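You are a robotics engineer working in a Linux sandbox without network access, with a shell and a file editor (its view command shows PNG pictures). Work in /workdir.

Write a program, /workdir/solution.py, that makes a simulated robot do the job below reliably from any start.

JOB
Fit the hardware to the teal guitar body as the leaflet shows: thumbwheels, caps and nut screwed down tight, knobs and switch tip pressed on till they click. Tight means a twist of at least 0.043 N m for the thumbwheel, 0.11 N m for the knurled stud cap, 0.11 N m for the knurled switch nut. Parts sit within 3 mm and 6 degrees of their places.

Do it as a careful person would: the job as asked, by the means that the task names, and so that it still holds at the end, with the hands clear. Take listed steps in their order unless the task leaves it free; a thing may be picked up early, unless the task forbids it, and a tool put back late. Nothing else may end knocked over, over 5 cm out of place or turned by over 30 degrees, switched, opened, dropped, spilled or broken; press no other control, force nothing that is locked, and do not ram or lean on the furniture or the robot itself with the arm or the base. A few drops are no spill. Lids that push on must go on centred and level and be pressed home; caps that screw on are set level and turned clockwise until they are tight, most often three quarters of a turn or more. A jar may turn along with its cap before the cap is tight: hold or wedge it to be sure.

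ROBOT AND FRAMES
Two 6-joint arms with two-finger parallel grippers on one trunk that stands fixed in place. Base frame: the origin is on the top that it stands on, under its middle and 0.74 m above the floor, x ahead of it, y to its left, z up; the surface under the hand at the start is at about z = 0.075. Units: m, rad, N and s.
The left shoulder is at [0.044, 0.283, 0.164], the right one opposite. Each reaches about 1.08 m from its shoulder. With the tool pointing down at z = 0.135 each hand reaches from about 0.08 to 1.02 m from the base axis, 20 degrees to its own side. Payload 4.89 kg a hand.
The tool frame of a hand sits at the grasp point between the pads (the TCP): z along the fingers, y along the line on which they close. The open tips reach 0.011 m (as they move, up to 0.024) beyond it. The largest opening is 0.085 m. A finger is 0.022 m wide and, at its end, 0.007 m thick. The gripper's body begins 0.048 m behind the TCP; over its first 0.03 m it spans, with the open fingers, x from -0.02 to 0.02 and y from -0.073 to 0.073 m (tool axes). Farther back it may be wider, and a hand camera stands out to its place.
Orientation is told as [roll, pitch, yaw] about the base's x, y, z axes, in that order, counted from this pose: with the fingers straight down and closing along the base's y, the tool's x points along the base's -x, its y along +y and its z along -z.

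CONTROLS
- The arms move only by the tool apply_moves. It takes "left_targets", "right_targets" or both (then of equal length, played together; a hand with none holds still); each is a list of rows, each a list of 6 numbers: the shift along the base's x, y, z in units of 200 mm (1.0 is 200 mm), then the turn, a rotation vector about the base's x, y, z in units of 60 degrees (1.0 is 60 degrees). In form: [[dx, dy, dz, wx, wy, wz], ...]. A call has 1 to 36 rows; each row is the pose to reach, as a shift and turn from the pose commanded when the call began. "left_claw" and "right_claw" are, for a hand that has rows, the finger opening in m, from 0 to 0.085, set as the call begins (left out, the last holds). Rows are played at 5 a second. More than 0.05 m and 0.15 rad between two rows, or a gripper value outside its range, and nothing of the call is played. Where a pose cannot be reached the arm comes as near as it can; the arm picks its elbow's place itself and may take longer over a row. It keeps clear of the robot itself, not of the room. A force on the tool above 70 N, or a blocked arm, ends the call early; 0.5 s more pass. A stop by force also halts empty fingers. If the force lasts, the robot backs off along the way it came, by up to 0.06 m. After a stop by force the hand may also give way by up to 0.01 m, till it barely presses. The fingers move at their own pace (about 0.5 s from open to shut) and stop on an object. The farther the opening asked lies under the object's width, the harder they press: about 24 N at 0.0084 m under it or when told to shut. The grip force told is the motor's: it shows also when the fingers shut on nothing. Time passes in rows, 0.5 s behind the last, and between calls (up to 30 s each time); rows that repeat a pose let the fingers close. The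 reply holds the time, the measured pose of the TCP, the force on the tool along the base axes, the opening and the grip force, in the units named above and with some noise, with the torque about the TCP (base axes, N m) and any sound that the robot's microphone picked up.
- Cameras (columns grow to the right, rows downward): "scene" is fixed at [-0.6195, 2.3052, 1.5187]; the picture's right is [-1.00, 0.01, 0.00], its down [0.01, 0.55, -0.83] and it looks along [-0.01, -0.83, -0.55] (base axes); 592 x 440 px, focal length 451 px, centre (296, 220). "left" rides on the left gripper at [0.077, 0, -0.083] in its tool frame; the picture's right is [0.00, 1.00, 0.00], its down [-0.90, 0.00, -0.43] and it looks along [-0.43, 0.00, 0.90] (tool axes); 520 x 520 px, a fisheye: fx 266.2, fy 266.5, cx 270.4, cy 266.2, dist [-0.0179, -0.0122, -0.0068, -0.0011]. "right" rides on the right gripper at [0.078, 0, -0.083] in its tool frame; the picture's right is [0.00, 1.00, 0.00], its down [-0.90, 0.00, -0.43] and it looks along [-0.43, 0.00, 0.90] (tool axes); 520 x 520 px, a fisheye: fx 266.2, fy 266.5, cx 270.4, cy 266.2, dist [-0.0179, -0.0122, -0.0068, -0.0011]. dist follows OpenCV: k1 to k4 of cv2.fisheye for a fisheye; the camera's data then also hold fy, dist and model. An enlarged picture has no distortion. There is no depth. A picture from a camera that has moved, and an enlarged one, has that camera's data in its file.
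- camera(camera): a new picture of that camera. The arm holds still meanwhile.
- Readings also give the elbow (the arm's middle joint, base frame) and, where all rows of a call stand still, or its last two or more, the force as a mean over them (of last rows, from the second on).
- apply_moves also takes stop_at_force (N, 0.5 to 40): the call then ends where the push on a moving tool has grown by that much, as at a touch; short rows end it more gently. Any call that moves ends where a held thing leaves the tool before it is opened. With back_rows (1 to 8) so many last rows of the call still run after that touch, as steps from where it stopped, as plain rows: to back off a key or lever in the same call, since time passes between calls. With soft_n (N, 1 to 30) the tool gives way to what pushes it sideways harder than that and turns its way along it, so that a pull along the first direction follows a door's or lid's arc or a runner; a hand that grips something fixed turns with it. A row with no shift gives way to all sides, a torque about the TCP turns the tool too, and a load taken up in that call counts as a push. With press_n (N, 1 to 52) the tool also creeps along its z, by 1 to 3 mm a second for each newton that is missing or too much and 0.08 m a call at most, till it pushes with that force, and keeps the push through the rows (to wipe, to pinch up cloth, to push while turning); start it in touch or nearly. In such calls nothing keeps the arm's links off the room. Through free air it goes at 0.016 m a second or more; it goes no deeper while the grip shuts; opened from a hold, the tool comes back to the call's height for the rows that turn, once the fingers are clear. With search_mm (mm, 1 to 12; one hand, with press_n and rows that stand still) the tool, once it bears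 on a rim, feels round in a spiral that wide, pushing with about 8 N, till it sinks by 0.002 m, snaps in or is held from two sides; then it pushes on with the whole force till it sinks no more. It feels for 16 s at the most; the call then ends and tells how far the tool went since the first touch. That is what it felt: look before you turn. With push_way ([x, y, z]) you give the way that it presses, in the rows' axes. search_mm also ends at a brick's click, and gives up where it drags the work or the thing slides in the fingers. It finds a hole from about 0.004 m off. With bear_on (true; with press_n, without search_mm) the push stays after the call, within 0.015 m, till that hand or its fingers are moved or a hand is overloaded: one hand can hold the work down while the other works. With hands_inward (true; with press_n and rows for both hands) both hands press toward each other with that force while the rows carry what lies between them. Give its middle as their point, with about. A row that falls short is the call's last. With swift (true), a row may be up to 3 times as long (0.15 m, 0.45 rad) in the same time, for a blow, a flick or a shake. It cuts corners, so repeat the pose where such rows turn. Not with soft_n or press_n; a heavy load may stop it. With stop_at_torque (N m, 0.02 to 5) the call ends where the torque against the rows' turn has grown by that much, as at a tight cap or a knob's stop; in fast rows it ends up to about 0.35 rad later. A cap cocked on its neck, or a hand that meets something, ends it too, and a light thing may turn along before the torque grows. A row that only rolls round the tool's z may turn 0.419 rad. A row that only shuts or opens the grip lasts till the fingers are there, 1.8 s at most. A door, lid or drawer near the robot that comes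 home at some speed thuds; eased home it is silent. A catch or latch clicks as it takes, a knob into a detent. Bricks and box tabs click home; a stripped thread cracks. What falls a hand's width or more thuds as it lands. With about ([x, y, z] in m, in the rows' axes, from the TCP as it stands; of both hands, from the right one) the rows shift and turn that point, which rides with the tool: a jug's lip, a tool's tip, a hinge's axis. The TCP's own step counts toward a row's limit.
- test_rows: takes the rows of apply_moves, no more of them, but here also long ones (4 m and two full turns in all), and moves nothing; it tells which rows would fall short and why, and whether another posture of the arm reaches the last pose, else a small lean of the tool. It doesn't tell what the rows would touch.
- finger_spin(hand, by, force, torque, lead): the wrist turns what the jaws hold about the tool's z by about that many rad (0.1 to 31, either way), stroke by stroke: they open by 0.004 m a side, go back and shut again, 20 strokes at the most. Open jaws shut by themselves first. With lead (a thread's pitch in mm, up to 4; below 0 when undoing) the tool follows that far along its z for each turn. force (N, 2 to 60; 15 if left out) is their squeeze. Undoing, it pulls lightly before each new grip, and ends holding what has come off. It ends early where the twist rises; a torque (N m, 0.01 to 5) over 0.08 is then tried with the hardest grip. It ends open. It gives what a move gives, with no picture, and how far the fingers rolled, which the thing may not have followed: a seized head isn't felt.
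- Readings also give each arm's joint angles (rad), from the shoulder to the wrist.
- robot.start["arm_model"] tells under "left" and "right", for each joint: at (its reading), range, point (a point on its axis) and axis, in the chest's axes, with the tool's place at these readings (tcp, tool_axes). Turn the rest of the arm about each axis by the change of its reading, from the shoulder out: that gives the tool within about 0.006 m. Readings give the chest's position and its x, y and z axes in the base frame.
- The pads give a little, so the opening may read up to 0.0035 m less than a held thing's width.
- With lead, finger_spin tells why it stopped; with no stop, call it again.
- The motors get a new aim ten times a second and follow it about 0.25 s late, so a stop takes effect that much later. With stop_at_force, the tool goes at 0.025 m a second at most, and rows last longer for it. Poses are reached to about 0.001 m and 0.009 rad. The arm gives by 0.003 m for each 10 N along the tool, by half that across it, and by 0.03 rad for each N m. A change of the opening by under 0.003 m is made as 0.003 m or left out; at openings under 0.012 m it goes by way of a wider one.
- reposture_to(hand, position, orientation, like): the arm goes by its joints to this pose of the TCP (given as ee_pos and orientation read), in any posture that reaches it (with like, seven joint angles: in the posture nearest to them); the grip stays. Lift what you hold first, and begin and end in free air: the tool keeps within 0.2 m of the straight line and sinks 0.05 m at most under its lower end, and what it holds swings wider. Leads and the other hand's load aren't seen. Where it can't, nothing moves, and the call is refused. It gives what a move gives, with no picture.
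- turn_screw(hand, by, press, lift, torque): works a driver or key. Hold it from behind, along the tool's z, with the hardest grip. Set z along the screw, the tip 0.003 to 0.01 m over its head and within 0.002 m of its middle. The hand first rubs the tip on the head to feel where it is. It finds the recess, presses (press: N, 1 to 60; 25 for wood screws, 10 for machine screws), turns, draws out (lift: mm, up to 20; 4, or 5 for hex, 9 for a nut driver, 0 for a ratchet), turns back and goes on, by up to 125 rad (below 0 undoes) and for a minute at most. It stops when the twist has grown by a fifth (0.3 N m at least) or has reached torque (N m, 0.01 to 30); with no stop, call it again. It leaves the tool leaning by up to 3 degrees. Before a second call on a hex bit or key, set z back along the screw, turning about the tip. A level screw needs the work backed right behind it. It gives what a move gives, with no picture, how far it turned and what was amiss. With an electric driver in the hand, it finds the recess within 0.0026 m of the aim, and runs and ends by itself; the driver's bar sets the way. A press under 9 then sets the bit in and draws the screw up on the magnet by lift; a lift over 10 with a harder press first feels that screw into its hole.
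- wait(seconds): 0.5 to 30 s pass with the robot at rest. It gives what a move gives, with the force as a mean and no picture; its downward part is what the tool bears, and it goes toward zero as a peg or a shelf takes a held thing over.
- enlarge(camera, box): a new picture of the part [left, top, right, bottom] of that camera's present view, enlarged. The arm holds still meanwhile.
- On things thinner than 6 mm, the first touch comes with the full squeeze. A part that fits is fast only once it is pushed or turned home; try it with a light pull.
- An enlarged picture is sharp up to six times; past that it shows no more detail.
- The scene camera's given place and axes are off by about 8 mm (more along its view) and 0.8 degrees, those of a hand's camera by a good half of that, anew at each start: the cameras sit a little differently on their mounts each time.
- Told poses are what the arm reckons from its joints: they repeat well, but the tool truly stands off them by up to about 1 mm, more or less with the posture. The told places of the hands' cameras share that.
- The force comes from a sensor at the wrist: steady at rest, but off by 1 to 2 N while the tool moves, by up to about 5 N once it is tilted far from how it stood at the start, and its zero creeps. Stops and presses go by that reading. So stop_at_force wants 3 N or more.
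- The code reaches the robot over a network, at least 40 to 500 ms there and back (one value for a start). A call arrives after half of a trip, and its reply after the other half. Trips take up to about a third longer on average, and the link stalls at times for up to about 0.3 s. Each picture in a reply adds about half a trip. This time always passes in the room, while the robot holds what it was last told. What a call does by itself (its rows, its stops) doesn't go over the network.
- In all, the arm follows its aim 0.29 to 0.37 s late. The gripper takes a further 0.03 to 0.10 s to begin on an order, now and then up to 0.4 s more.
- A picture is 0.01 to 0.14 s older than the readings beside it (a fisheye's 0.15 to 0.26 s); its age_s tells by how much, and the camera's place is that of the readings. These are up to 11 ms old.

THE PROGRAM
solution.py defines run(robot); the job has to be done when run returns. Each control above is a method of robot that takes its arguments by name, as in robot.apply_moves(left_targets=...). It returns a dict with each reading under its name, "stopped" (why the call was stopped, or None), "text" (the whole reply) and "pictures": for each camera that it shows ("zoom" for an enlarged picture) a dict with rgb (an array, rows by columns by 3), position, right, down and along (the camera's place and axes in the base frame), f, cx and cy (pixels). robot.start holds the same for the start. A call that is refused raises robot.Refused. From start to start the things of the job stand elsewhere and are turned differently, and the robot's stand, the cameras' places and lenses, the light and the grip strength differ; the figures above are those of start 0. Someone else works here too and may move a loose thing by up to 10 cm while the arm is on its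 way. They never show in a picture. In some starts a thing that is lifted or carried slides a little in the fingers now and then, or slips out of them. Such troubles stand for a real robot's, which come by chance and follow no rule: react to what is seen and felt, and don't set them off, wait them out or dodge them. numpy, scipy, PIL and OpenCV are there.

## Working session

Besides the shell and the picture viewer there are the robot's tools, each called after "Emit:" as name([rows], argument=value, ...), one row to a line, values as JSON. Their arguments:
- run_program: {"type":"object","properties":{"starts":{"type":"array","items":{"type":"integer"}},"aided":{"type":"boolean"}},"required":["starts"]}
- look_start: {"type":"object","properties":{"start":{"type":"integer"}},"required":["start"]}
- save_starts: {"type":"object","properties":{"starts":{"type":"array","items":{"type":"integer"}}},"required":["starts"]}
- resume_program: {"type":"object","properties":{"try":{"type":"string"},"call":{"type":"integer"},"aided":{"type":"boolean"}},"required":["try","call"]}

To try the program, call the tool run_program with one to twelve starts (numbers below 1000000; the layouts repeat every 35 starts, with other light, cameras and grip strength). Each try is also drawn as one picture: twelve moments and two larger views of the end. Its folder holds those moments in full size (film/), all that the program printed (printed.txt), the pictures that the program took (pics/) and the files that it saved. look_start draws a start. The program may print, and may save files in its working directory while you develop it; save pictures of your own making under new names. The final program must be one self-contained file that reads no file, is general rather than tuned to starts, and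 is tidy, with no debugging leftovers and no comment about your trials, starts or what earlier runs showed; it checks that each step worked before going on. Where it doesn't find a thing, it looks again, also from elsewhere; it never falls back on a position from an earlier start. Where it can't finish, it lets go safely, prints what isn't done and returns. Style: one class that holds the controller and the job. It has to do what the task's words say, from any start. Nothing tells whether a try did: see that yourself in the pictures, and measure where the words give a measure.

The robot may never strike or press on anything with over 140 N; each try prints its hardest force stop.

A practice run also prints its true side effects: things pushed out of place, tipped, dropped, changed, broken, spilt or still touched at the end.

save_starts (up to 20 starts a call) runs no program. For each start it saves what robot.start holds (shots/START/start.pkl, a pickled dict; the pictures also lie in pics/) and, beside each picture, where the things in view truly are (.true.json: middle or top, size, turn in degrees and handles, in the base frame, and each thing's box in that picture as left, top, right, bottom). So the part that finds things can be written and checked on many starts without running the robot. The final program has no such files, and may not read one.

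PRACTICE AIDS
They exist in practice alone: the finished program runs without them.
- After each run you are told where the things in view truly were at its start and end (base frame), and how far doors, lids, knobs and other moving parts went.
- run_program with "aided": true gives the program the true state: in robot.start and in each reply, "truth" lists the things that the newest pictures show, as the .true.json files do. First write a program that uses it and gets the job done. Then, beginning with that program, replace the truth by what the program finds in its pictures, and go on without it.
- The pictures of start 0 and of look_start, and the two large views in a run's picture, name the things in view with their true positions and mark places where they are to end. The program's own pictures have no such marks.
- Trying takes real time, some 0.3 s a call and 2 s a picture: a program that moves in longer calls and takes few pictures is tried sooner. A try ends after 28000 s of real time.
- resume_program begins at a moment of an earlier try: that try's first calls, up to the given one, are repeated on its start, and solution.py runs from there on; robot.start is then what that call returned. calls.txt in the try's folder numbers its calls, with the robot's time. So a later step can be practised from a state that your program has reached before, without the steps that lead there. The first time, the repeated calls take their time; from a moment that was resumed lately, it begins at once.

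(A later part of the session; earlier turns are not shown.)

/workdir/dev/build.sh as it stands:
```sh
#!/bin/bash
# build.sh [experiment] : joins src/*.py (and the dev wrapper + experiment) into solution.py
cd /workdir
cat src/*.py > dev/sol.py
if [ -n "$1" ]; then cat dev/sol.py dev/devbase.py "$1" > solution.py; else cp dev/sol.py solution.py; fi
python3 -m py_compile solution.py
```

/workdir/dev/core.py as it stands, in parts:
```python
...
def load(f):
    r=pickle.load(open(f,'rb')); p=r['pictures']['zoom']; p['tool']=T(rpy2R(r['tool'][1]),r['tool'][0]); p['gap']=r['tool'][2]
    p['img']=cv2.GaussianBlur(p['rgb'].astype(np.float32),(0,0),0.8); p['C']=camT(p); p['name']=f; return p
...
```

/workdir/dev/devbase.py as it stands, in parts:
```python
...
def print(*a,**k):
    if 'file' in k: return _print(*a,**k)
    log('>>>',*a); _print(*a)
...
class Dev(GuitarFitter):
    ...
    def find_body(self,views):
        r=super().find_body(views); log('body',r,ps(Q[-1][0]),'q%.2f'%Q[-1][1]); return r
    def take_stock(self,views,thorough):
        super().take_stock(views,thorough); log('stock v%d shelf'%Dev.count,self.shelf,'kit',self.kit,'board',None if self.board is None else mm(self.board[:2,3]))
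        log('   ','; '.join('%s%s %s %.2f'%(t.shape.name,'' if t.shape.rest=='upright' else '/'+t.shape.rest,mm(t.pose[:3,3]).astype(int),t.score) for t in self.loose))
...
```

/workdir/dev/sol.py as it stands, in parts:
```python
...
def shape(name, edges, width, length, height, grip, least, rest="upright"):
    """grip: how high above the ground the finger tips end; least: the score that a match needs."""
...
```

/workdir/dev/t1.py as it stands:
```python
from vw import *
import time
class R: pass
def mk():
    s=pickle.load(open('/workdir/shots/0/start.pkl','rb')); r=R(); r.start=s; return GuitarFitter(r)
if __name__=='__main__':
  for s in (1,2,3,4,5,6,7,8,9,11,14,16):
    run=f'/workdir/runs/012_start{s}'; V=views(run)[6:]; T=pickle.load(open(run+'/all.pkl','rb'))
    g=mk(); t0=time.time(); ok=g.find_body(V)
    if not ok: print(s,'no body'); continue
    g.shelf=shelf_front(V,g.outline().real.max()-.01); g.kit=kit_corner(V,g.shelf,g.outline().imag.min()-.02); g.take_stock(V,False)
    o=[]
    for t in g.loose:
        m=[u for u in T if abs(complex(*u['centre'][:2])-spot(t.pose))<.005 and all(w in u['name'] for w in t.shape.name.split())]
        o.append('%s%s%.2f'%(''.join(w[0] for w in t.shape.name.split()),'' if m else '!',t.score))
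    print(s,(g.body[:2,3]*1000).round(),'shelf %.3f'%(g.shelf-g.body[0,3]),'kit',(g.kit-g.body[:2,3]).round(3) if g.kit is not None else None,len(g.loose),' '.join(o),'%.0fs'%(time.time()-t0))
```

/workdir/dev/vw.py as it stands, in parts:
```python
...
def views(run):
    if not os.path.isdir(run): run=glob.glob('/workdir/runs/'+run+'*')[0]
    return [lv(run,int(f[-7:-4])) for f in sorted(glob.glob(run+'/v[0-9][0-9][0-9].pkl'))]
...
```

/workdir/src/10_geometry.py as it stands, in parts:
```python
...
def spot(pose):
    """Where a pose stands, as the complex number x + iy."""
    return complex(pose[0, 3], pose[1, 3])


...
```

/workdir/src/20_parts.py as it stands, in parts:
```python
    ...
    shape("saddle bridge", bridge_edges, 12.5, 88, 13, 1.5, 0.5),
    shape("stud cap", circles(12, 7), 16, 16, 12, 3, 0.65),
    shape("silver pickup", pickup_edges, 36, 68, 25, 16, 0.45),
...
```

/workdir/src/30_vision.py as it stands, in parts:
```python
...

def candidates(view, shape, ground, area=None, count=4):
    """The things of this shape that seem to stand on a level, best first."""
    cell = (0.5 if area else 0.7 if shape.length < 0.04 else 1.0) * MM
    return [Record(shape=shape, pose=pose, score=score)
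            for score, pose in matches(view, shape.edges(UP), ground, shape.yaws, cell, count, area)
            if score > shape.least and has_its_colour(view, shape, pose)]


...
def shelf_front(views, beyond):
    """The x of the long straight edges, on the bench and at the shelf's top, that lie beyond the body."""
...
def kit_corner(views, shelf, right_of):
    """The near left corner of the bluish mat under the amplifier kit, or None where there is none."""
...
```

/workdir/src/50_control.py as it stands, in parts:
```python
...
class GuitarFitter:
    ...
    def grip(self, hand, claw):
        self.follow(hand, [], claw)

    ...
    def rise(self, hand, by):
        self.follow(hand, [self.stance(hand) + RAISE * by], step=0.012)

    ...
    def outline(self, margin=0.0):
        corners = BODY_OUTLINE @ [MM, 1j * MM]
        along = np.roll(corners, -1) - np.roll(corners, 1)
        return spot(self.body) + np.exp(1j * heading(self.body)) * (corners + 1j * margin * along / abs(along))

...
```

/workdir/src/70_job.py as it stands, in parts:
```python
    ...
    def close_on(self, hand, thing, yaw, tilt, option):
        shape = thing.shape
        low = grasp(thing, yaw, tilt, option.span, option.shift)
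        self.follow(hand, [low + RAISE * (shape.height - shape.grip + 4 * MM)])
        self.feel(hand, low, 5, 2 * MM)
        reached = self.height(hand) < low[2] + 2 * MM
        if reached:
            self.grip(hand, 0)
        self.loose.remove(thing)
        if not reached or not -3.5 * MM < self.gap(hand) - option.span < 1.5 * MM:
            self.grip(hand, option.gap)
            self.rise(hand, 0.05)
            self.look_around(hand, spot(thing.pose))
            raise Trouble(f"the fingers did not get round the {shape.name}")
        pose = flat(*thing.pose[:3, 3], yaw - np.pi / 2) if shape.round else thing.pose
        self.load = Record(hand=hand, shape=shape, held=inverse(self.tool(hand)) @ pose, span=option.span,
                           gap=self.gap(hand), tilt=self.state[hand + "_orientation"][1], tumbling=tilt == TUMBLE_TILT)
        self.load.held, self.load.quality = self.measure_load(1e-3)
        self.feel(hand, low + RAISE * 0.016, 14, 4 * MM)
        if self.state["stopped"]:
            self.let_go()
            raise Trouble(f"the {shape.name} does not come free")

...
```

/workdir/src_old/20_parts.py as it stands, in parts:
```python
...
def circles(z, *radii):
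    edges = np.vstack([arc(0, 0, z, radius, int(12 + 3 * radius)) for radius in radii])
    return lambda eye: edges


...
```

View /workdir/pics/m.png

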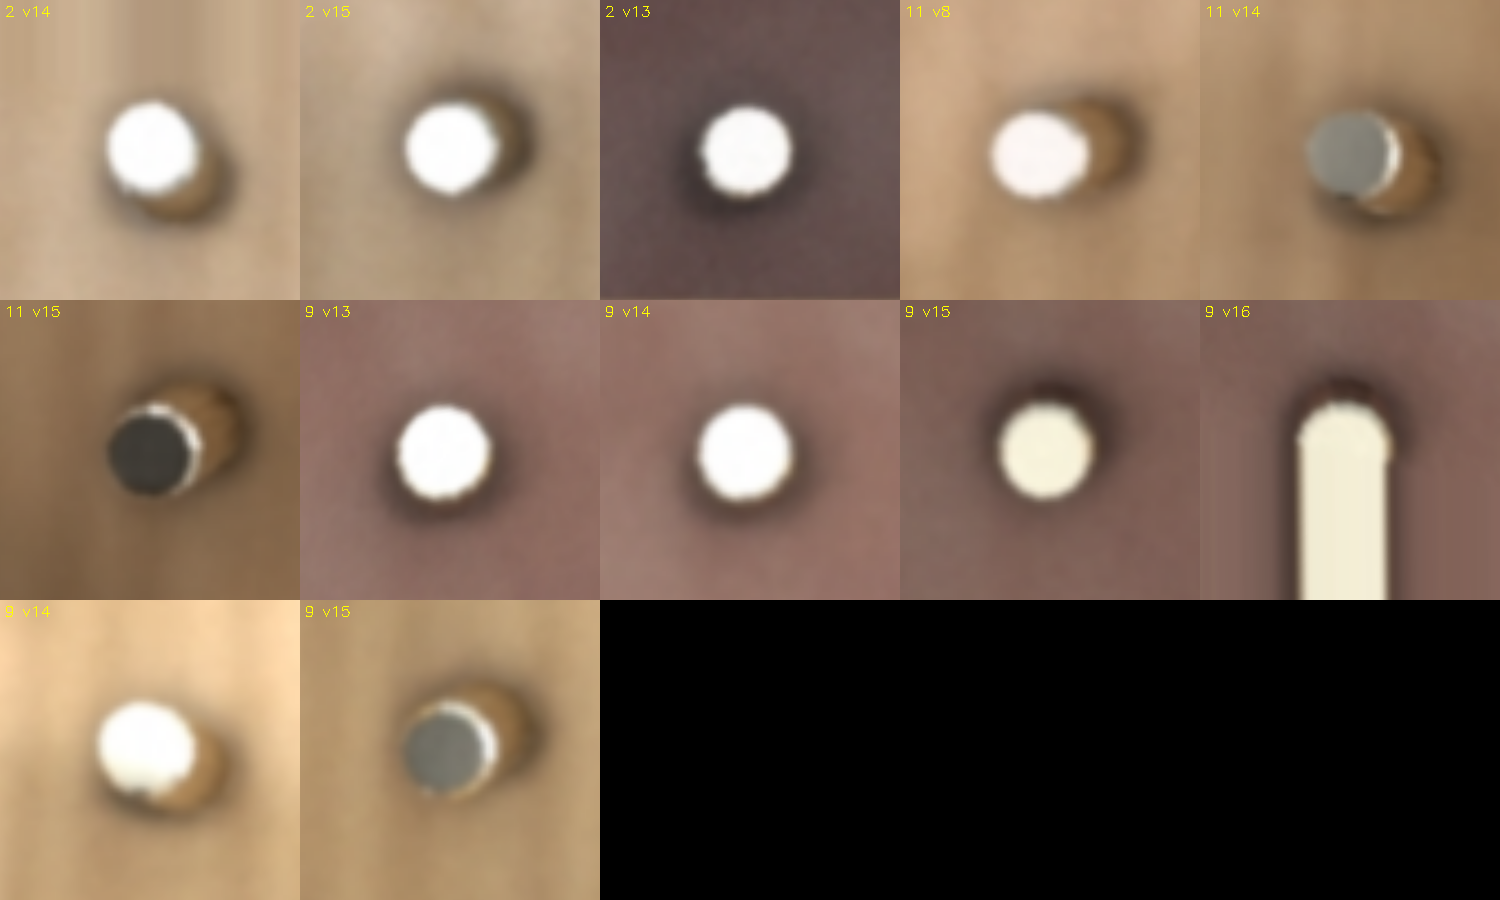

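```bash
cd /workdir/dev && cat > t2.py <<'E'
from t1 import *
for s in (2,11,9):
    run=f'/workdir/runs/012_start{s}'; V=views(run)[6:]; T=pickle.load(open(run+'/all.pkl','rb'))
    g=mk(); g.find_body(V); g.shelf=shelf_front(V,g.outline().real.max()-.01); g.kit=kit_corner(V,g.shelf,g.outline().imag.min()-.02)
    g.take_stock(V,False)
    print(s,g.kit,'; '.join('%s %s %.2f'%(t.shape.name,(t.pose[:2,3]*1000).astype(int),t.score) for t in g.loose))
    print('; '.join('%s %s'%(u['name'],(np.array(u['centre'][:2])*1000).astype(int)) for u in T))
E
python3 t2.py
```

```text
2 [ 0.29 -0.38] tailpiece [305 435] 0.89; saddle bridge [225  85] 0.88; pickup ring [219 248] 0.86; black pickup [420 377] 0.76; silver pickup [545 374] 0.74; pickup ring [460 475] 0.83; gold knob [ 260 -408] 0.92; black knob [ 350 -283] 0.92; gold knob [ 596 -362] 0.91; switch plate [ 511 -225] 0.94; black knob [ 244 -177] 0.74; stud cap [ 426 -319] 0.96; switch nut [ 500 -284] 0.94; thumbwheel [ 571 -237] 0.93; thumbwheel [ 560 -296] 0.93; switch tip [ 170 -115] 0.46
black pickup [421 377]; pickup ring [461 476]; silver pickup [546 373]; pickup ring [219 248]; saddle bridge [226  86]; tailpiece [306 436]; round switch plate [ 513 -226]; thumbwheel [ 572 -237]; knurled stud cap [ 242 -179]; thumbwheel [ 560 -296]; knurled stud cap [ 427 -320]; knurled switch nut [ 502 -285]; switch tip [ 172 -115]; gold control knob [ 260 -409]; gold control knob [ 598 -363]; black control knob [246 -68]
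11 [ 0.24 -0.33] tailpiece [272 528] 0.92; black pickup [491 354] 0.80; pickup ring [363 416] 0.88; pickup ring [368 536] 0.82; silver pickup [472 500] 0.69; saddle bridge [205 407] 0.69; gold knob [ 312 -235] 0.95; gold knob [ 274 -185] 0.93; black knob [ 116 -123] 0.88; switch plate [ 482 -160] 0.95; black knob [ 320 -187] 0.83; stud cap [114  84] 0.91; switch nut [ 482 -220] 0.95; thumbwheel [ 543 -219] 0.94; thumbwheel [ 542 -159] 0.92; switch tip [ 404 -147] 0.60
black pickup [491 356]; pickup ring [369 537]; silver pickup [472 502]; pickup ring [364 417]; saddle bridge [207 409]; tailpiece [272 530]; round switch plate [ 482 -161]; thumbwheel [ 542 -160]; knurled stud cap [117  86]; thumbwheel [ 542 -220]; knurled stud cap [ 141 -268]; knurled switch nut [ 482 -221]; switch tip [ 404 -148]; gold control knob [ 313 -235]; gold control knob [ 274 -186]; black control knob [ 116 -123]
9 [ 0.29 -0.38] tailpiece [119 130] 0.93; saddle bridge [408 295] 0.84; pickup ring [382 374] 0.88; pickup ring [228 320] 0.87; silver pickup [573 347] 0.77; black pickup [363 477] 0.75; gold knob [ 170 -311] 0.92; gold knob [ 112 -215] 0.90; black knob [ 164 -131] 0.88; black knob [ 261 -348] 0.88; switch plate [ 504 -282] 0.94; stud cap [ 375 -266] 0.96; switch nut [ 512 -341] 0.94; thumbwheel [ 563 -273] 0.91; thumbwheel [ 573 -333] 0.88; switch tip [ 428 -187] 0.58; stud cap [ 160 -256] 0.67
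black pickup [364 478]; pickup ring [229 321]; silver pickup [573 348]; pickup ring [383 374]; saddle bridge [409 296]; round switch plate [ 505 -283]; thumbwheel [ 565 -274]; knurled stud cap [ 377 -266]; thumbwheel [ 573 -334]; knurled switch nut [ 514 -342]; switch tip [ 429 -188]; black control knob [ 166 -132]; black control knob [ 263 -349]; guard rail [ 589 -460]; guard rail [ 541 -460]; peg board [ 539 -308]; power valve [ 395 -439]; rectifier valve [ 455 -439]; tailpiece [120 131]; knurled stud cap [ 162 -255]; gold control knob [ 113 -215]; gold control knob [ 172 -311]; teal guitar body [450  51]; guitar body leaflet [736  30]
```

```bash
cd /workdir && python3 - <<'E'
import re
p='src/20_parts.py'; s=open(p).read()
s=s.replace('shape("stud cap", circles(12, 7), 16, 16, 12, 3, 0.65)','shape("stud cap", circles(12, 7), 16, 16, 12, 3, 0.55)')
open(p,'w').write(s)
p='src/30_vision.py'; s=open(p).read()
s=s.replace('area=None, count=4):','area=None, count=6):')
open(p,'w').write(s)
p='src/70_job.py'; s=open(p).read()
s=s.replace('''            self.grip(hand, option.gap)
            self.rise(hand, 0.05)
''','''            self.mistaken.append((shape.name, spot(thing.pose)))
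            self.grip(hand, option.gap)
            self.rise(hand, 0.05)
''')
open(p,'w').write(s)
E
dev/build.sh dev/none.py && echo ok
```

```text
ok
```

Emit:
run_program(starts=[0,1,7,14])

```text
start 0: the program ran to its end; ended at 1521 s after 463 calls; force stops 0; side effects: none; picture: runs/014_start0/film.png
truly, at the start (base frame, m): black pickup middle [0.215, 0.44, 0.013], turned 68.0 degrees; pickup ring middle [0.477, 0.458, 0.004], turned 74.0 degrees; silver pickup middle [0.589, 0.342, 0.013], turned 129.0 degrees; pickup ring middle [0.438, 0.347, 0.004], turned -140.0 degrees; saddle bridge middle [0.235, 0.267, 0.007], turned -88.0 degrees; tailpiece middle [0.151, 0.082, 0.008], turned 93.0 degrees; round switch plate middle [0.511, -0.26, 0.018], turned -105.0 degrees; thumbwheel middle [0.569, -0.276, 0.02], turned -105.0 degrees; knurled stud cap middle [0.4, -0.269, 0.006], turned 9.0 degrees; thumbwheel middle [0.553, -0.334, 0.02], turned -105.0 degrees; knurled stud cap middle [0.237, 0.041, 0.006], turned -17.0 degrees; knurled switch nut middle [0.495, -0.318, 0.02], turned -105.0 degrees; switch tip middle [0.158, -0.152, 0.005], turned 130.0 degrees; gold control knob middle [0.38, -0.222, 0.008], turned -37.0 degrees; gold control knob middle [0.231, -0.099, 0.008], turned -31.0 degrees; black control knob middle [0.269, -0.239, 0.008], turned 102.0 degrees
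truly, at the end (base frame, m): black pickup middle [0.215, 0.44, 0.013], turned 68.0 degrees; pickup ring middle [0.477, 0.458, 0.004], turned 74.0 degrees; silver pickup middle [0.589, 0.342, 0.013], turned 129.0 degrees; pickup ring middle [0.438, 0.347, 0.004], turned -140.0 degrees; saddle bridge middle [0.447, 0.114, 0.058], turned -89.0 degrees; tailpiece middle [0.446, 0.164, 0.052], turned 91.0 degrees; round switch plate middle [0.511, -0.26, 0.018], turned -105.0 degrees; thumbwheel middle [0.484, 0.115, 0.049], turned -64.0 degrees; knurled stud cap middle [0.406, 0.164, 0.061], turned 33.0 degrees; thumbwheel middle [0.41, 0.114, 0.049], turned 22.0 degrees; knurled stud cap middle [0.2, 0.093, 0.006], turned -47.0 degrees; knurled switch nut middle [0.495, -0.318, 0.02], turned -105.0 degrees; switch tip middle [0.158, -0.152, 0.005], turned 130.0 degrees; gold control knob middle [0.38, -0.222, 0.008], turned -37.0 degrees; gold control knob middle [0.231, -0.099, 0.008], turned -31.0 degrees; black control knob middle [0.269, -0.239, 0.008], turned 102.0 degrees
Trying again: the stud cap does not screw down.
Trying again: the stud cap is not on its site.
Trying again: the stud cap does not go onto its site.
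Trying again: the stud cap does not go onto its site.
Trying again: the stud cap does not go onto its site.
Trying again: the stud cap does not go onto its site.
Trying again: the stud cap does not go onto its site.
Trying again: the stud cap does not go onto its site.
Trying again: the stud cap does not go onto its site.
Trying again: the stud cap has to be taken anew.
Trying again: the site of the stud cap is not where it was.
Trying again: the stud cap does not go onto its site.
Stopping: the stud cap could not be fitted.
Not done: stud cap, stud cap, silver pickup, black pickup, pickup ring, pickup ring, switch plate, switch nut, switch tip, gold knob, gold knob, black knob, black knob.

start 1: the program ran to its end; ended at 717 s after 1526 calls; force stops 0; side effects: none; picture: runs/014_start1/film.png
truly, at the start (base frame, m): black pickup middle [0.521, 0.33, 0.013], turned -61.0 degrees; pickup ring middle [0.352, 0.455, 0.004], turned -137.0 degrees; silver pickup middle [0.4, 0.335, 0.013], turned 132.0 degrees; pickup ring middle [0.161, 0.076, 0.004], turned 88.0 degrees; saddle bridge middle [0.243, 0.358, 0.007], turned 155.0 degrees; tailpiece middle [0.558, 0.519, 0.008], turned 11.0 degrees; round switch plate middle [0.49, -0.248, 0.018], turned -92.0 degrees; thumbwheel middle [0.55, -0.249, 0.02], turned -92.0 degrees; knurled stud cap middle [0.19, -0.098, 0.006], turned 93.0 degrees; thumbwheel middle [0.548, -0.309, 0.02], turned -92.0 degrees; knurled stud cap middle [0.319, -0.204, 0.006], turned 89.0 degrees; knurled switch nut middle [0.488, -0.308, 0.02], turned -92.0 degrees; switch tip middle [0.403, -0.367, 0.005], turned 36.0 degrees; gold control knob middle [0.137, -0.212, 0.008], turned -38.0 degrees; gold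 control knob middle [0.187, -0.044, 0.008], turned -162.0 degrees; black control knob middle [0.248, -0.104, 0.008], turned 21.0 degrees
truly, at the end (base frame, m): black pickup middle [0.521, 0.33, 0.013], turned -61.0 degrees; pickup ring middle [0.352, 0.455, 0.004], turned -137.0 degrees; silver pickup middle [0.4, 0.335, 0.013], turned 132.0 degrees; pickup ring middle [0.161, 0.076, 0.004], turned 88.0 degrees; saddle bridge middle [0.243, 0.358, 0.007], turned 155.0 degrees; tailpiece middle [0.449, 0.165, 0.052], turned -89.0 degrees; round switch plate middle [0.49, -0.248, 0.018], turned -92.0 degrees; thumbwheel middle [0.487, 0.116, 0.049], turned -54.0 degrees; knurled stud cap middle [0.19, -0.098, 0.006], turned 93.0 degrees; thumbwheel middle [0.413, 0.116, 0.049], turned -43.0 degrees; knurled stud cap middle [0.319, -0.204, 0.006], turned 89.0 degrees; knurled switch nut middle [0.488, -0.308, 0.02], turned -92.0 degrees; switch tip middle [0.403, -0.367, 0.005], turned 36.0 degrees; gold control knob middle [0.137, -0.212, 0.008], turned -38.0 degrees; gold control knob middle [0.187, -0.044, 0.008], turned -162.0 degrees; black control knob middle [0.248, -0.104, 0.008], turned 21.0 degrees
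Trying again: there is no way to take the saddle bridge.
Trying again: there is no way to take the saddle bridge.
Trying again: there is no way to take the saddle bridge.
Trying again: there is no way to take the saddle bridge.
Trying again: there is no way to take the saddle bridge.
Trying again: there is no way to take the saddle bridge.
Trying again: there is no way to take the saddle bridge.
Trying again: there is no way to take the saddle bridge.
Trying again: there is no way to take the saddle bridge.
Trying again: there is no way to take the saddle bridge.
Trying again: there is no way to take the saddle bridge.
Trying again: there is no way to take the saddle bridge.
Stopping: the saddle bridge could not be fitted.
Not done: saddle bridge, stud cap, stud cap, silver pickup, black pickup, pickup ring, pickup ring, switch plate, switch nut, switch tip, gold knob, gold knob, black knob, black knob.

start 7: the program ran to its end; ended at 578 s after 490 calls; force stops 0; side effects: none; picture: runs/014_start7/film.png
truly, at the start (base frame, m): black pickup middle [0.383, 0.471, 0.013], turned -167.0 degrees; pickup ring middle [0.363, 0.328, 0.004], turned 3.0 degrees; silver pickup middle [0.563, 0.339, 0.013], turned -89.0 degrees; pickup ring middle [0.466, 0.334, 0.004], turned 2.0 degrees; saddle bridge middle [0.526, 0.453, 0.007], turned 53.0 degrees; tailpiece middle [0.169, 0.39, 0.008], turned -173.0 degrees; round switch plate middle [0.51, -0.235, 0.018], turned -90.0 degrees; thumbwheel middle [0.57, -0.235, 0.02], turned -90.0 degrees; knurled stud cap middle [0.196, -0.017, 0.006], turned 148.0 degrees; thumbwheel middle [0.57, -0.295, 0.02], turned -90.0 degrees; knurled stud cap middle [0.344, -0.21, 0.006], turned -74.0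 degrees; knurled switch nut middle [0.51, -0.295, 0.02], turned -90.0 degrees; switch tip middle [0.431, -0.216, 0.005], turned -99.0 degrees; gold control knob middle [0.319, -0.331, 0.008], turned -128.0 degrees; gold control knob middle [0.383, -0.362, 0.008], turned -22.0 degrees; black control knob middle [0.243, -0.078, 0.008], turned -154.0 degrees
truly, at the end (base frame, m): black pickup middle [0.383, 0.471, 0.013], turned -167.0 degrees; pickup ring middle [0.363, 0.328, 0.004], turned 3.0 degrees; silver pickup middle [0.563, 0.339, 0.013], turned -89.0 degrees; pickup ring middle [0.466, 0.334, 0.004], turned 2.0 degrees; saddle bridge middle [0.526, 0.453, 0.007], turned 53.0 degrees; tailpiece middle [0.169, 0.39, 0.008], turned -173.0 degrees; round switch plate middle [0.51, -0.235, 0.018], turned -90.0 degrees; thumbwheel middle [0.412, 0.115, 0.049], turned -56.0 degrees; knurled stud cap middle [0.196, -0.017, 0.006], turned 148.0 degrees; thumbwheel middle [0.486, 0.116, 0.049], turned -47.0 degrees; knurled stud cap middle [0.344, -0.21, 0.006], turned -74.0 degrees; knurled switch nut middle [0.51, -0.295, 0.02], turned -90.0 degrees; switch tip middle [0.431, -0.216, 0.005], turned -99.0 degrees; gold control knob middle [0.319, -0.331, 0.008], turned -128.0 degrees; gold control knob middle [0.383, -0.362, 0.008], turned -22.0 degrees; black control knob middle [0.243, -0.078, 0.008], turned -154.0 degrees
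Trying again: there is no way to take the tailpiece.
Trying again: there is no way to take the tailpiece.
Trying again: there is no way to take the tailpiece.
Trying again: there is no way to take the tailpiece.
Trying again: there is no way to take the tailpiece.
Trying again: there is no way to take the tailpiece.
Trying again: there is no way to take the tailpiece.
Trying again: there is no way to take the tailpiece.
Trying again: there is no way to take the tailpiece.
Trying again: there is no way to take the tailpiece.
Trying again: there is no way to take the tailpiece.
Trying again: there is no way to take the tailpiece.
Stopping: the tailpiece could not be fitted.
Not done: tailpiece, saddle bridge, stud cap, stud cap, silver pickup, black pickup, pickup ring, pickup ring, switch plate, switch nut, switch tip, gold knob, gold knob, black knob, black knob.

start 14: the program ran to its end; ended at 630 s after 205 calls; force stops 0; side effects: none; picture: runs/014_start14/film.png
truly, at the start (base frame, m): black pickup middle [0.475, 0.313, 0.013], turned -114.0 degrees; pickup ring middle [0.459, 0.495, 0.004], turned -37.0 degrees; silver pickup middle [0.571, 0.481, 0.013], turned 176.0 degrees; pickup ring middle [0.52, 0.389, 0.004], turned 102.0 degrees; saddle bridge middle [0.218, 0.33, 0.007], turned 3.0 degrees; tailpiece middle [0.298, 0.459, 0.008], turned 20.0 degrees; round switch plate middle [0.523, -0.229, 0.018], turned -86.0 degrees; thumbwheel middle [0.583, -0.224, 0.02], turned -86.0 degrees; knurled stud cap middle [0.171, -0.097, 0.006], turned 135.0 degrees; thumbwheel middle [0.587, -0.284, 0.02], turned -86.0 degrees; knurled stud cap middle [0.59, -0.357, 0.006], turned 87.0 degrees; knurled switch nut middle [0.528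, -0.289, 0.02], turned -86.0 degrees; switch tip middle [0.366, -0.237, 0.005], turned 11.0 degrees; gold control knob middle [0.17, -0.198, 0.008], turned -158.0 degrees; gold control knob middle [0.402, -0.289, 0.008], turned 101.0 degrees; black control knob middle [0.221, -0.364, 0.008], turned 174.0 degrees
truly, at the end (base frame, m): black pickup middle [0.475, 0.313, 0.013], turned -114.0 degrees; pickup ring middle [0.459, 0.495, 0.004], turned -37.0 degrees; silver pickup middle [0.571, 0.481, 0.013], turned 176.0 degrees; pickup ring middle [0.52, 0.389, 0.004], turned 102.0 degrees; saddle bridge middle [0.45, 0.116, 0.058], turned 91.0 degrees; tailpiece middle [0.449, 0.166, 0.052], turned -90.0 degrees; round switch plate middle [0.523, -0.229, 0.018], turned -86.0 degrees; thumbwheel middle [0.412, 0.116, 0.049], turned -48.0 degrees; knurled stud cap middle [0.171, -0.097, 0.006], turned 135.0 degrees; thumbwheel middle [0.486, 0.116, 0.049], turned -44.0 degrees; knurled stud cap middle [0.59, -0.357, 0.006], turned 87.0 degrees; knurled switch nut middle [0.528, -0.289, 0.02], turned -86.0 degrees; switch tip middle [0.366, -0.237, 0.005], turned 11.0 degrees; gold control knob middle [0.17, -0.198, 0.008], turned -158.0 degrees; gold control knob middle [0.402, -0.289, 0.008], turned 101.0 degrees; black control knob middle [0.221, -0.364, 0.008], turned 174.0 degrees
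Trying again: there is no way to take the stud cap.
Trying again: there is no way to take the stud cap.
Trying again: there is no way to take the stud cap.
Trying again: there is no way to take the stud cap.
Trying again: there is no way to take the stud cap.
Trying again: there is no way to take the stud cap.
Trying again: there is no way to take the stud cap.
Trying again: there is no way to take the stud cap.
Trying again: there is no way to take the stud cap.
Trying again: there is no way to take the stud cap.
Trying again: there is no way to take the stud cap.
Trying again: there is no way to take the stud cap.
Stopping: the stud cap could not be fitted.
Not done: stud cap, stud cap, silver pickup, black pickup, pickup ring, pickup ring, switch plate, switch nut, switch tip, gold knob, gold knob, black knob, black knob.
```

```bash
cd /workdir; cut -c1-230 runs/014_start0/log.txt | head -120
```

```text
cal left 1.00
cal right 0.99
body True [450.4  66.6  41.9] r[  0.    0.1 -90. ] q0.90
stock v16 shelf 0.6263700751761949 kit [ 0.29 -0.38] board [ 532.8 -295.5]
    saddle bridge [235 267   0] 0.92; tailpiece [151  82   0] 0.85; black pickup [215 439   0] 0.79; pickup ring [437 347   0] 0.89; pickup ring [476 458   0] 0.82; silver pickup [588 342   0] 0.69; gold knob [ 380 -221    0] 0.95
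== STEP 0 thumbwheel call 63 t76
  go right [ 553.2 -333.2   40.6] y-1.35 t0.00 gap 30 room 10.5 tests 1 cpu 1.0 
  sight v17 thumbwheel upright True [ 553.2 -333.8   17.4] r[0. 0. 0.] d [ 0.  -0.6] q ['0.96']
    {'stop_at_force': 5} goal [ 553.2 -333.8   40.6] c69 t109 [ 553.3 -334.4   40.2] [0.0, 0.0, -1.353] F [0.1, 0.7, 0.8] Tz 0.02 gap 30.0 | 
     shut goal [ 553.2 -333.8   40.6] c70 t111 [ 553.3 -334.4   40.4] [0.0, 0.0, -1.353] F [0.1, 0.7, 0.7] Tz 0.01 gap 17.9 | 
  held v18 [ 0.1  0.1 23. ] d [ 0.   0.5 -0. ] r[-0. -0.  0.] q0.96
    {'stop_at_force': 14} goal [ 553.2 -333.8   56.6] c72 t114 [ 552.9 -334.3   56.3] [0.0, 0.0, -1.353] F [0.6, 0.0, -0.8] Tz 0.0 gap 17.9 | 
  go right [413.5 116.7  74. ] y0.78 t0.00 gap 25 room 8.4 tests 1 cpu 0.1 
  held v19 [ 0.1  0.  23. ] d [ 0.  0. -0.] r[-0. -0.  0.] q0.98
  site v20 [412.9 116.1  42. ] r[  0.   0. -90.] d [-0.5 -0.5] coarse [-0.5 -0.5] q0.98
    {'stop_at_force': 4} goal [413.  116.2  72. ] c79 t128 [412.8 116.2  74.1] [-0.003, 0.002, 0.773] F [-0.1, 0.9, 0.0] Tz 0.02 gap 17.9 | stopped in row 18 (right hand): force
  held v21 [ 0.1  0.  23. ] d [ 0.  0. -0.] r[-0. -0.  0.] q0.94
  go right [412.9 116.1  71.4] y0.78 t0.00 gap 25 room 7.7 tests 1 cpu 0.1 
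  inspect v22 [ 0.2 -0.1  8.4] r[-0.  0. -0.] q0.96
    {'stop_at_force': 5} goal [412.9 116.1  75.1] c88 t141 [412.3 115.4  75.2] [-0.003, 0.002, 0.782] F [0.1, 0.0, 0.6] Tz 0.01 gap 24.8 | 
    spin 3.0 c89 t203 [412.6 115.5  72. ] [-0.013, 0.001, -1.836] F [-0.4, -0.4, 0.0] Tz 0.0 gap 27.9 | fingers rolled: 18.326 strokes: 7
  inspect v23 [ 0.  -0.5  7. ] r[0. 0. 0.] q0.91
    {'stop_at_force': 5} goal [412.9 116.1  73.7] c94 t214 [413.  116.   73.8] [0.005, -0.004, 0.775] F [0.6, -0.2, -0.2] Tz 0.01 gap 24.8 | 
    spin 3.0 c95 t276 [412.3 116.3  71.1] [0.015, 0.002, -1.831] F [-0.6, 0.3, 0.1] Tz 0.0 gap 27.9 | fingers rolled: 18.326 strokes: 7
  inspect v24 [ 0.1 -0.3  5.2] r[0. 0. 0.] q0.91
    {'stop_at_force': 5} goal [412.9 116.1  71.9] c100 t287 [413.1 116.   72. ] [0.002, 0.003, 0.773] F [-0.7, -0.2, -0.3] Tz 0.01 gap 24.8 | 
    spin 1.8 c101 t302 [412.4 116.1  72. ] [-0.003, 0.001, -0.777] F [-0.1, -0.1, 0.1] Tz 0.0 gap 27.9 | fingers rolled: 1.152 strokes: 3 stopped: the twist at the wrist rose to the torque asked for
  inspect v25 [ 0.4 -0.3  4.4] r[-0.  0. -0.] q0.89
    spin 0.1 c104 t317 [412.3 116.2  72. ] [-0.003, 0.001, -0.89] F [-0.3, 0.2, -0.7] Tz 0.0 gap 27.6 | fingers rolled: 0.07 strokes: 2 stopped: the twist at the wrist rose to the torque asked for
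  inspect v26 [ 0.6 -0.5  4.7] r[0. 0. 0.] q0.96
== STEP 1 thumbwheel call 107 t321
  go right [ 569.3 -275.1   40.6] y0.02 t0.00 gap 30 room 14.2 tests 1 cpu 1.0 
  sight v27 thumbwheel upright True [ 568.8 -275.9   17.4] r[0. 0. 0.] d [-0.5 -0.8] q ['0.96']
    {'stop_at_force': 5} goal [ 568.8 -275.9   40.6] c113 t333 [ 569.  -276.7   40.4] [0.0, 0.002, 0.026] F [-0.6, -0.1, -0.4] Tz 0.03 gap 30.8 | 
     shut goal [ 568.8 -275.9   40.6] c114 t334 [ 569.  -276.7   40.3] [0.0, 0.002, 0.026] F [-0.8, -0.2, -0.2] Tz 0.02 gap 17.5 | 
  held v28 [-0.6  0.1 22.9] d [ 0.7  0.7 -0. ] r[-0. -0.  0.] q0.98
    {'stop_at_force': 14} goal [ 568.8 -275.9   56.6] c116 t337 [ 568.8 -276.5   56.4] [0.0, 0.002, 0.026] F [-0.8, 0.4, -0.2] Tz -0.01 gap 17.5 | 
  go right [486.5 115.8  73.9] y0.70 t0.00 gap 25 room 8.4 tests 1 cpu 0.1 
  held v29 [-0.6  0.  22.9] d [ 0.1 -0.  -0. ] r[-0. -0.  0.] q0.96
  site v30 [486.6 115.8  42. ] r[  0.   0. -90.] d [-0.3 -0.4] coarse [-0.3 -0.4] q0.96
    {'stop_at_force': 4} goal [486.2 115.4  71.9] c123 t350 [485.9 115.7  74. ] [0.0, 0.0, 0.705] F [-0.3, 0.2, 0.2] Tz 0.0 gap 17.5 | stopped in row 18 (right hand): force
  held v31 [-0.4 -0.  22.9] d [ 0.1 -0.2 -0. ] r[-0. -0.  0.] q0.94
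  go right [486.6 115.8  71.4] y0.70 t0.00 gap 25 room 7.7 tests 1 cpu 0.1 
  inspect v32 [-0.1 -0.3  8.8] r[ 0. -0. -0.] q0.96
    {'stop_at_force': 5} goal [486.6 115.8  75.5] c132 t362 [486.5 115.4  75.6] [0.0, 0.002, 0.705] F [0.2, -0.8, -0.1] Tz 0.0 gap 24.8 | 
    spin 3.0 c133 t426 [486.7 115.8  71.4] [-0.011, 0.0, -1.91] F [0.2, -0.4, -0.1] Tz 0.01 gap 26.8 | fingers rolled: 18.326 strokes: 7
  inspect v33 [ 0.1 -0.2  6.9] r[0. 0. 0.] q0.89
    {'stop_at_force': 5} goal [486.6 115.8  73.6] c138 t436 [486.  115.9  74.4] [0.005, -0.002, 0.705] F [-0.3, 0.2, 0.0] Tz 0.0 gap 26.8 | 
    spin 3.0 c139 t500 [486.1 115.5  71.4] [0.009, 0.0, -1.911] F [-0.3, -0.1, -0.2] Tz 0.0 gap 27.6 | fingers rolled: 18.326 strokes: 7
  inspect v34 [ 0.1 -0.3  5. ] r[0. 0. 0.] q0.95
    {'stop_at_force': 5} goal [486.6 115.8  71.7] c144 t511 [486.1 115.8  71.9] [-0.002, 0.0, 0.698] F [-0.8, 0.3, 0.7] Tz 0.0 gap 27.6 | 
    spin 1.5 c145 t526 [486.2 115.8  71.9] [-0.005, 0.002, -0.647] F [-0.1, 0.2, 0.1] Tz 0.01 gap 26.8 | fingers rolled: 1.152 strokes: 3 stopped: the twist at the wrist rose to the torque asked for
  inspect v35 [ 0.3 -0.2  4.9] r[0. 0. 0.] q0.93
    spin 0.1 c148 t540 [486.1 116.   71.8] [-0.003, 0.002, -0.901] F [-0.8, 0.0, 0.4] Tz 0.0 gap 27.6 | fingers rolled: 0.122 strokes: 2 stopped: the twist at the wrist rose to the torque asked for
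  inspect v36 [ 0.3 -0.1  4.2] r[-0.  0. -0.] q0.95
== STEP 2 tailpiece call 151 t544
  go left [151.3  82.1  27.2] y0.03 t0.00 gap 30 room 30.0 tests 2 cpu 0.5 
  sight v37 tailpiece upright True [151.7  82.6   0. ] r[ 0.   0.  93.3] d [0.4 0.5] q ['0.87']
    {'stop_at_force': 5} goal [151.7  82.6  27.2] c160 t563 [151.8  82.2  27.2] [0.0, 0.007, 0.059] F [-0.2, -0.4, 0.1] Tz 0.01 gap 29.3 | 
     shut goal [151.7  82.6  27.2] c161 t565 [151.8  82.1  27.3] [0.0, 0.007, 0.059] F [0.0, -0.8, 0.2] Tz 0.01 gap 17.9 | 
  held v38 [-0.7  0.1 27.2] d [-0.4 -0.5  0.1] r[-0.   0.   0.1] q0.91
    {'stop_at_force': 14} goal [151.7  82.6  43.2] c163 t568 [151.8  82.1  42.7] [0.0, 0.007, 0.059] F [-0.1, 0.3, -1.4] Tz -0.01 gap 17.9 | 
  go left [449.1 165.7  71.5] y0.00 t0.01 gap 25 room 7.7 tests 1 cpu 0.1 
  held v39 [-0.3  0.  27.2] d [-0.1  0.4  0. ] r[-0.4  0.   0.2] q0.91
  site v40 [449.1 165.8  42. ] r[  0.    0.  -89.8] d [-0.4  0. ] coarse [-0.4  0. ] q0.92
    {'stop_at_force': 4} goal [448.7 165.7  69.5] c170 t582 [448.9 165.4  71.3] [-0.002, 0.012, 0.004] F [-0.1, -0.5, 0.7] Tz 0.0 gap 17.9 | stopped in row 25 (left hand): force
  held v41 [-0.7  0.2 27.2] d [ 0.1  0.  -0. ] r[-0.1  0.   0. ] q0.79
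  go left [449.1 165.8  69.5] y0.00 t0.00 gap 25 room 5.8 tests 1 cpu 0.0 
  inspect v42 [ 0.3 -0.1  1.4] r[ 0.   0.  -0.2] q0.83
== STEP 3 saddle bridge call 179 t594
  go left [238.7 267.5  27.1] y0.03 t0.15 gap 24 room 26.9 tests 1 cpu 0.2 
  sight v43 saddle bridge upright True [235.2 267.6   0. ] r[ 0.   0.  92.4] d [-0.5  0.2] q ['0.97']
    {'stop_at_force': 5} goal [238.2 267.7  27.1] c185 t604 [238.  267.8  27.3] [-0.006, 0.157, 0.04] F [0.3, -0.1, 0.2] Tz 0.03 gap 24.4 | 
     shut goal [238.2 267.7  27.1] c186 t606 [238.  267.8  27.4] [-0.006, 0.157, 0.04] F [-0.6, -0.9, 0.9] Tz 0.0 gap 12.7 | 
  held v44 [-1.7  0.2 27.4] d [ 0.1 -0.2  0.1] r[-0.  -0.  -0.2] q0.94
    {'stop_at_force': 14} goal [238.2 267.7  43.1] c188 t609 [237.9 267.8  43.1] [-0.006, 0.157, 0.04] F [0.2, -0.9, -0.9] Tz -0.03 gap 12.7 | 
  go left [452.  115.7  78.6] y0.01 t0.16 gap 20 room 13.0 tests 1 cpu 0.0 
  held v45 [-1.7  0.1 27.4] d [-0.1 -0.   0. ] r[-0.2  0.   0.3] q0.88
  site v46 [449.5 116.   42. ] r[  0.    0.  -89.8] d [0.2 0.2] coarse [0.2 0.2] q0.82
    {'stop_at_force': 4} goal [452.2 115.9  76.6] c195 t622 [452.1 115.8  78.7] [0.0, 0.161, 0.012] F [-0.2, -0.5, 1.2] Tz -0.02 gap 12.7 | stopped in row 18 (left hand): force
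  held v47 [-1.6  0.1 27.4] d [-0.1  0.1  0. ] r[-0.1  0.   0.2] q0.92
  go left [449.5 116.   76.4] y0.00 t0.00 gap 20 room 12.3 tests 1 cpu 0.0 
  inspect v48 [0.4 0.1 8.3] r[0.  0.  0.6] q0.90
== STEP 4 stud cap call 204 t634
  go right [ 399.9 -269.1   27.2] y0.05 t0.00 gap 28 room 12.4 tests 2 cpu 1.2 
  sight v49 stud cap upright True [ 399.7 -268.9    0. ] r[0. 0. 0.] d [-0.3  0.3] q ['1.00']
    {'stop_at_force': 5} goal [ 399.7 -268.9   27.2] c213 t651 [ 399.3 -268.7   26.5] [0.0, 0.0, 0.047] F [-0.4, 0.2, 0.1] Tz 0.0 gap 27.9 | 
     shut goal [ 399.7 -268.9   27.2] c214 t653 [ 399.2 -268.7   26.4] [0.0, 0.0, 0.047] F [-0.7, 0.1, 0.2] Tz -0.01 gap 16.0 | 
  held v50 [-0.9  0.1 26.4] d [-0.3  0.4  0. ] r[-0. -0.  0.] q1.00
    {'stop_at_force': 14} goal [ 399.7 -268.9   43.2] c216 t655 [ 399.3 -268.7   42.7] [0.0, 0.0, 0.047] F [-0.3, 0.1, -0.8] Tz -0.02 gap 16.0 | 
  go right [407.8 165.1  85.9] y0.84 t0.00 gap 23 room 4.7 tests 1 cpu 0.1 
  held v51 [-0.9  0.  26.4] d [0. 0. 0.] r[0. 0. 0.] q1.00
  site v52 [408.  165.4  42. ] r[  0.    0.  -89.8] d [-0.3 -0.4] coarse [-0.7 -0.8] q0.82
    {'stop_at_force': 4} goal [407.5 164.7  83.9] c223 t666 [407.6 165.   86. ] [0.0, 0.0, 0.834] F [-0.7, 0.8, 0.4] Tz -0.01 gap 15.6 | stopped in row 9 (right hand): force
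  held v53 [-1.1  0.  26.4] d [ 0.   0.2 -0. ] r[-0. -0.  0.] q1.00
  go right [408.  165.4  84.5] y0.84 t0.00 gap 23 room 3.3 tests 1 cpu 0.1 
  inspect v54 [-0.2  0.1 17.4] r[-0. -0.  0.] q1.00
    {'stop_at_force': 5} goal [408.  165.4  88.3] c232 t679 [407.6 166.   88.5] [-0.002, 0.0, 0.834] F [0.1, 0.3, -0.5] Tz 0.01 gap 22.7 | 
    spin 3.0 c233 t742 [408.  165.6  85.6] [-0.012, -0.002, -1.778] F [-0.1, -0.1, 0.1] Tz 0.01 gap 24.8 | fingers rolled: 18.326 strokes: 7
  inspect v55 [ 0.  -0.4 14.5] r[0. 0. 0.] q1.00
    {'stop_at_force': 5} goal [408.  165.4  87.2] c238 t753 [408.  165.3  87.4] [0.004, -0.007, 0.833] F [-1.1, 0.1, -0.3] Tz 0.02 gap 24.8 | 
    spin 2.2 c239 t801 [407.9 165.3  85.3] [0.003, -0.003, 0.391] F [-0.4, -0.5, -0.5] Tz -0.01 gap 24.8 | fingers rolled: 7.348 strokes: 6 stopped: the twist at the wrist rose to the torque asked for
  inspect v56 [-0.1 -0.1 12.8] r[ 0. -0. -0.] q1.00
    spin 0.1 c242 t810 [408.  164.9  85.3] [0.002, -0.004, -0.237] F [0.0, 0.3, -0.2] Tz -0.01 gap 24.8 | fingers rolled: 0.628 strokes: 1
    {'stop_at_force': 5} goal [408.  165.4  85.8] c244 t816 [407.7 165.8  86.3] [0.002, 0.002, 0.84] F [0.0, 0.2, 0.2] Tz 0.0 gap 24.8 | 
    spin 1.0 c245 t846 [407.4 165.2  84.9] [-0.003, -0.004, -0.693] F [-0.7, 0.6, 0.0] Tz -0.01 gap 24.8 | fingers rolled: 4.625 strokes: 4 stopped: the twist at the wrist rose to the torque asked for
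  inspect v57 [ 0.4 -0.3 12.6] r[0. 0. 0.] q1.00
    spin 0.1 c248 t855 [407.1 164.8  84.8] [0.002, -0.004, -1.327] F [-0.5, 0.2, 0.3] Tz -0.01 gap 25.2 | fingers rolled: 0.628 strokes: 1
    {'stop_at_force': 5} goal [408.  165.4  85.8] c250 t862 [408.  165.1  86.3] [0.002, -0.002, 0.839] F [-0.3, -0.3, 0.0] Tz 0.0 gap 24.8 | 
    spin 1.0 c251 t914 [406.8 165.1  84.4] [-0.002, -0.005, 0.841] F [-0.5, 0.0, 0.0] Tz -0.01 gap 24.8 | fingers rolled: 6.283 strokes: 7
  inspect v58 [-0.3 -0.5 12.7] r[ 0. -0. -0.] q1.00
    {'stop_at_force': 5} goal [408.  165.4  85.8] c255 t920 [407.8 165.4  86.1] [-0.001, -0.005, 0.832] F [-0.2, 0.3, -0.5] Tz 0.01 gap 24.8 | 
    spin 1.0 c256 t950 [406.8 164.8  84.9] [0.002, 0.0, -0.23] F [-0.5, 0.2, 0.0] Tz 0.0 gap 24.8 | fingers rolled: 4.171 strokes: 4 stopped: the twist at the wrist rose to the torque asked for
  inspect v59 [ 0.6 -0.2 12.4] r[0. 0. 0.] q0.97
    spin 0.1 c259 t958 [406.7 164.7  84.9] [0.0, 0.0, -0.857] F [0.1, -0.1, -0.3] Tz -0.01 gap 25.2 | fingers rolled: 0.628 strokes: 1
    {'stop_at_force': 5} goal [408.  165.4  85.8] c261 t964 [407.6 165.2  85.5] [0.0, 0.0, 0.831] F [-0.5, 0.8, 0.4] Tz 0.01 gap 24.8 | 
    spin 1.0 c262 t995 [406.8 164.5  85.1] [-0.009, 0.002, -0.218] F [-0.6, 0.1, 0.7] Tz 0.0 gap 24.8 | fingers rolled: 4.171 strokes: 4 stopped: the twist at the wrist rose to the torque asked for
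  inspect v60 [ 1.  -0.3 12.3] r[0. 0. 0.] q0.85
    spin 0.1 c265 t1004 [406.7 164.1  85. ] [-0.003, 0.005, -0.843] F [-0.3, 0.1, 0.3] Tz -0.01 gap 24.8 | fingers rolled: 0.628 strokes: 1
    {'stop_at_force': 5} goal [408.  165.4  85.8] c267 t1010 [407.6 165.9  85.9] [0.005, -0.002, 0.831] F [-1.1, 0.4, 0.3] Tz 0.0 gap 24.8 | 
```

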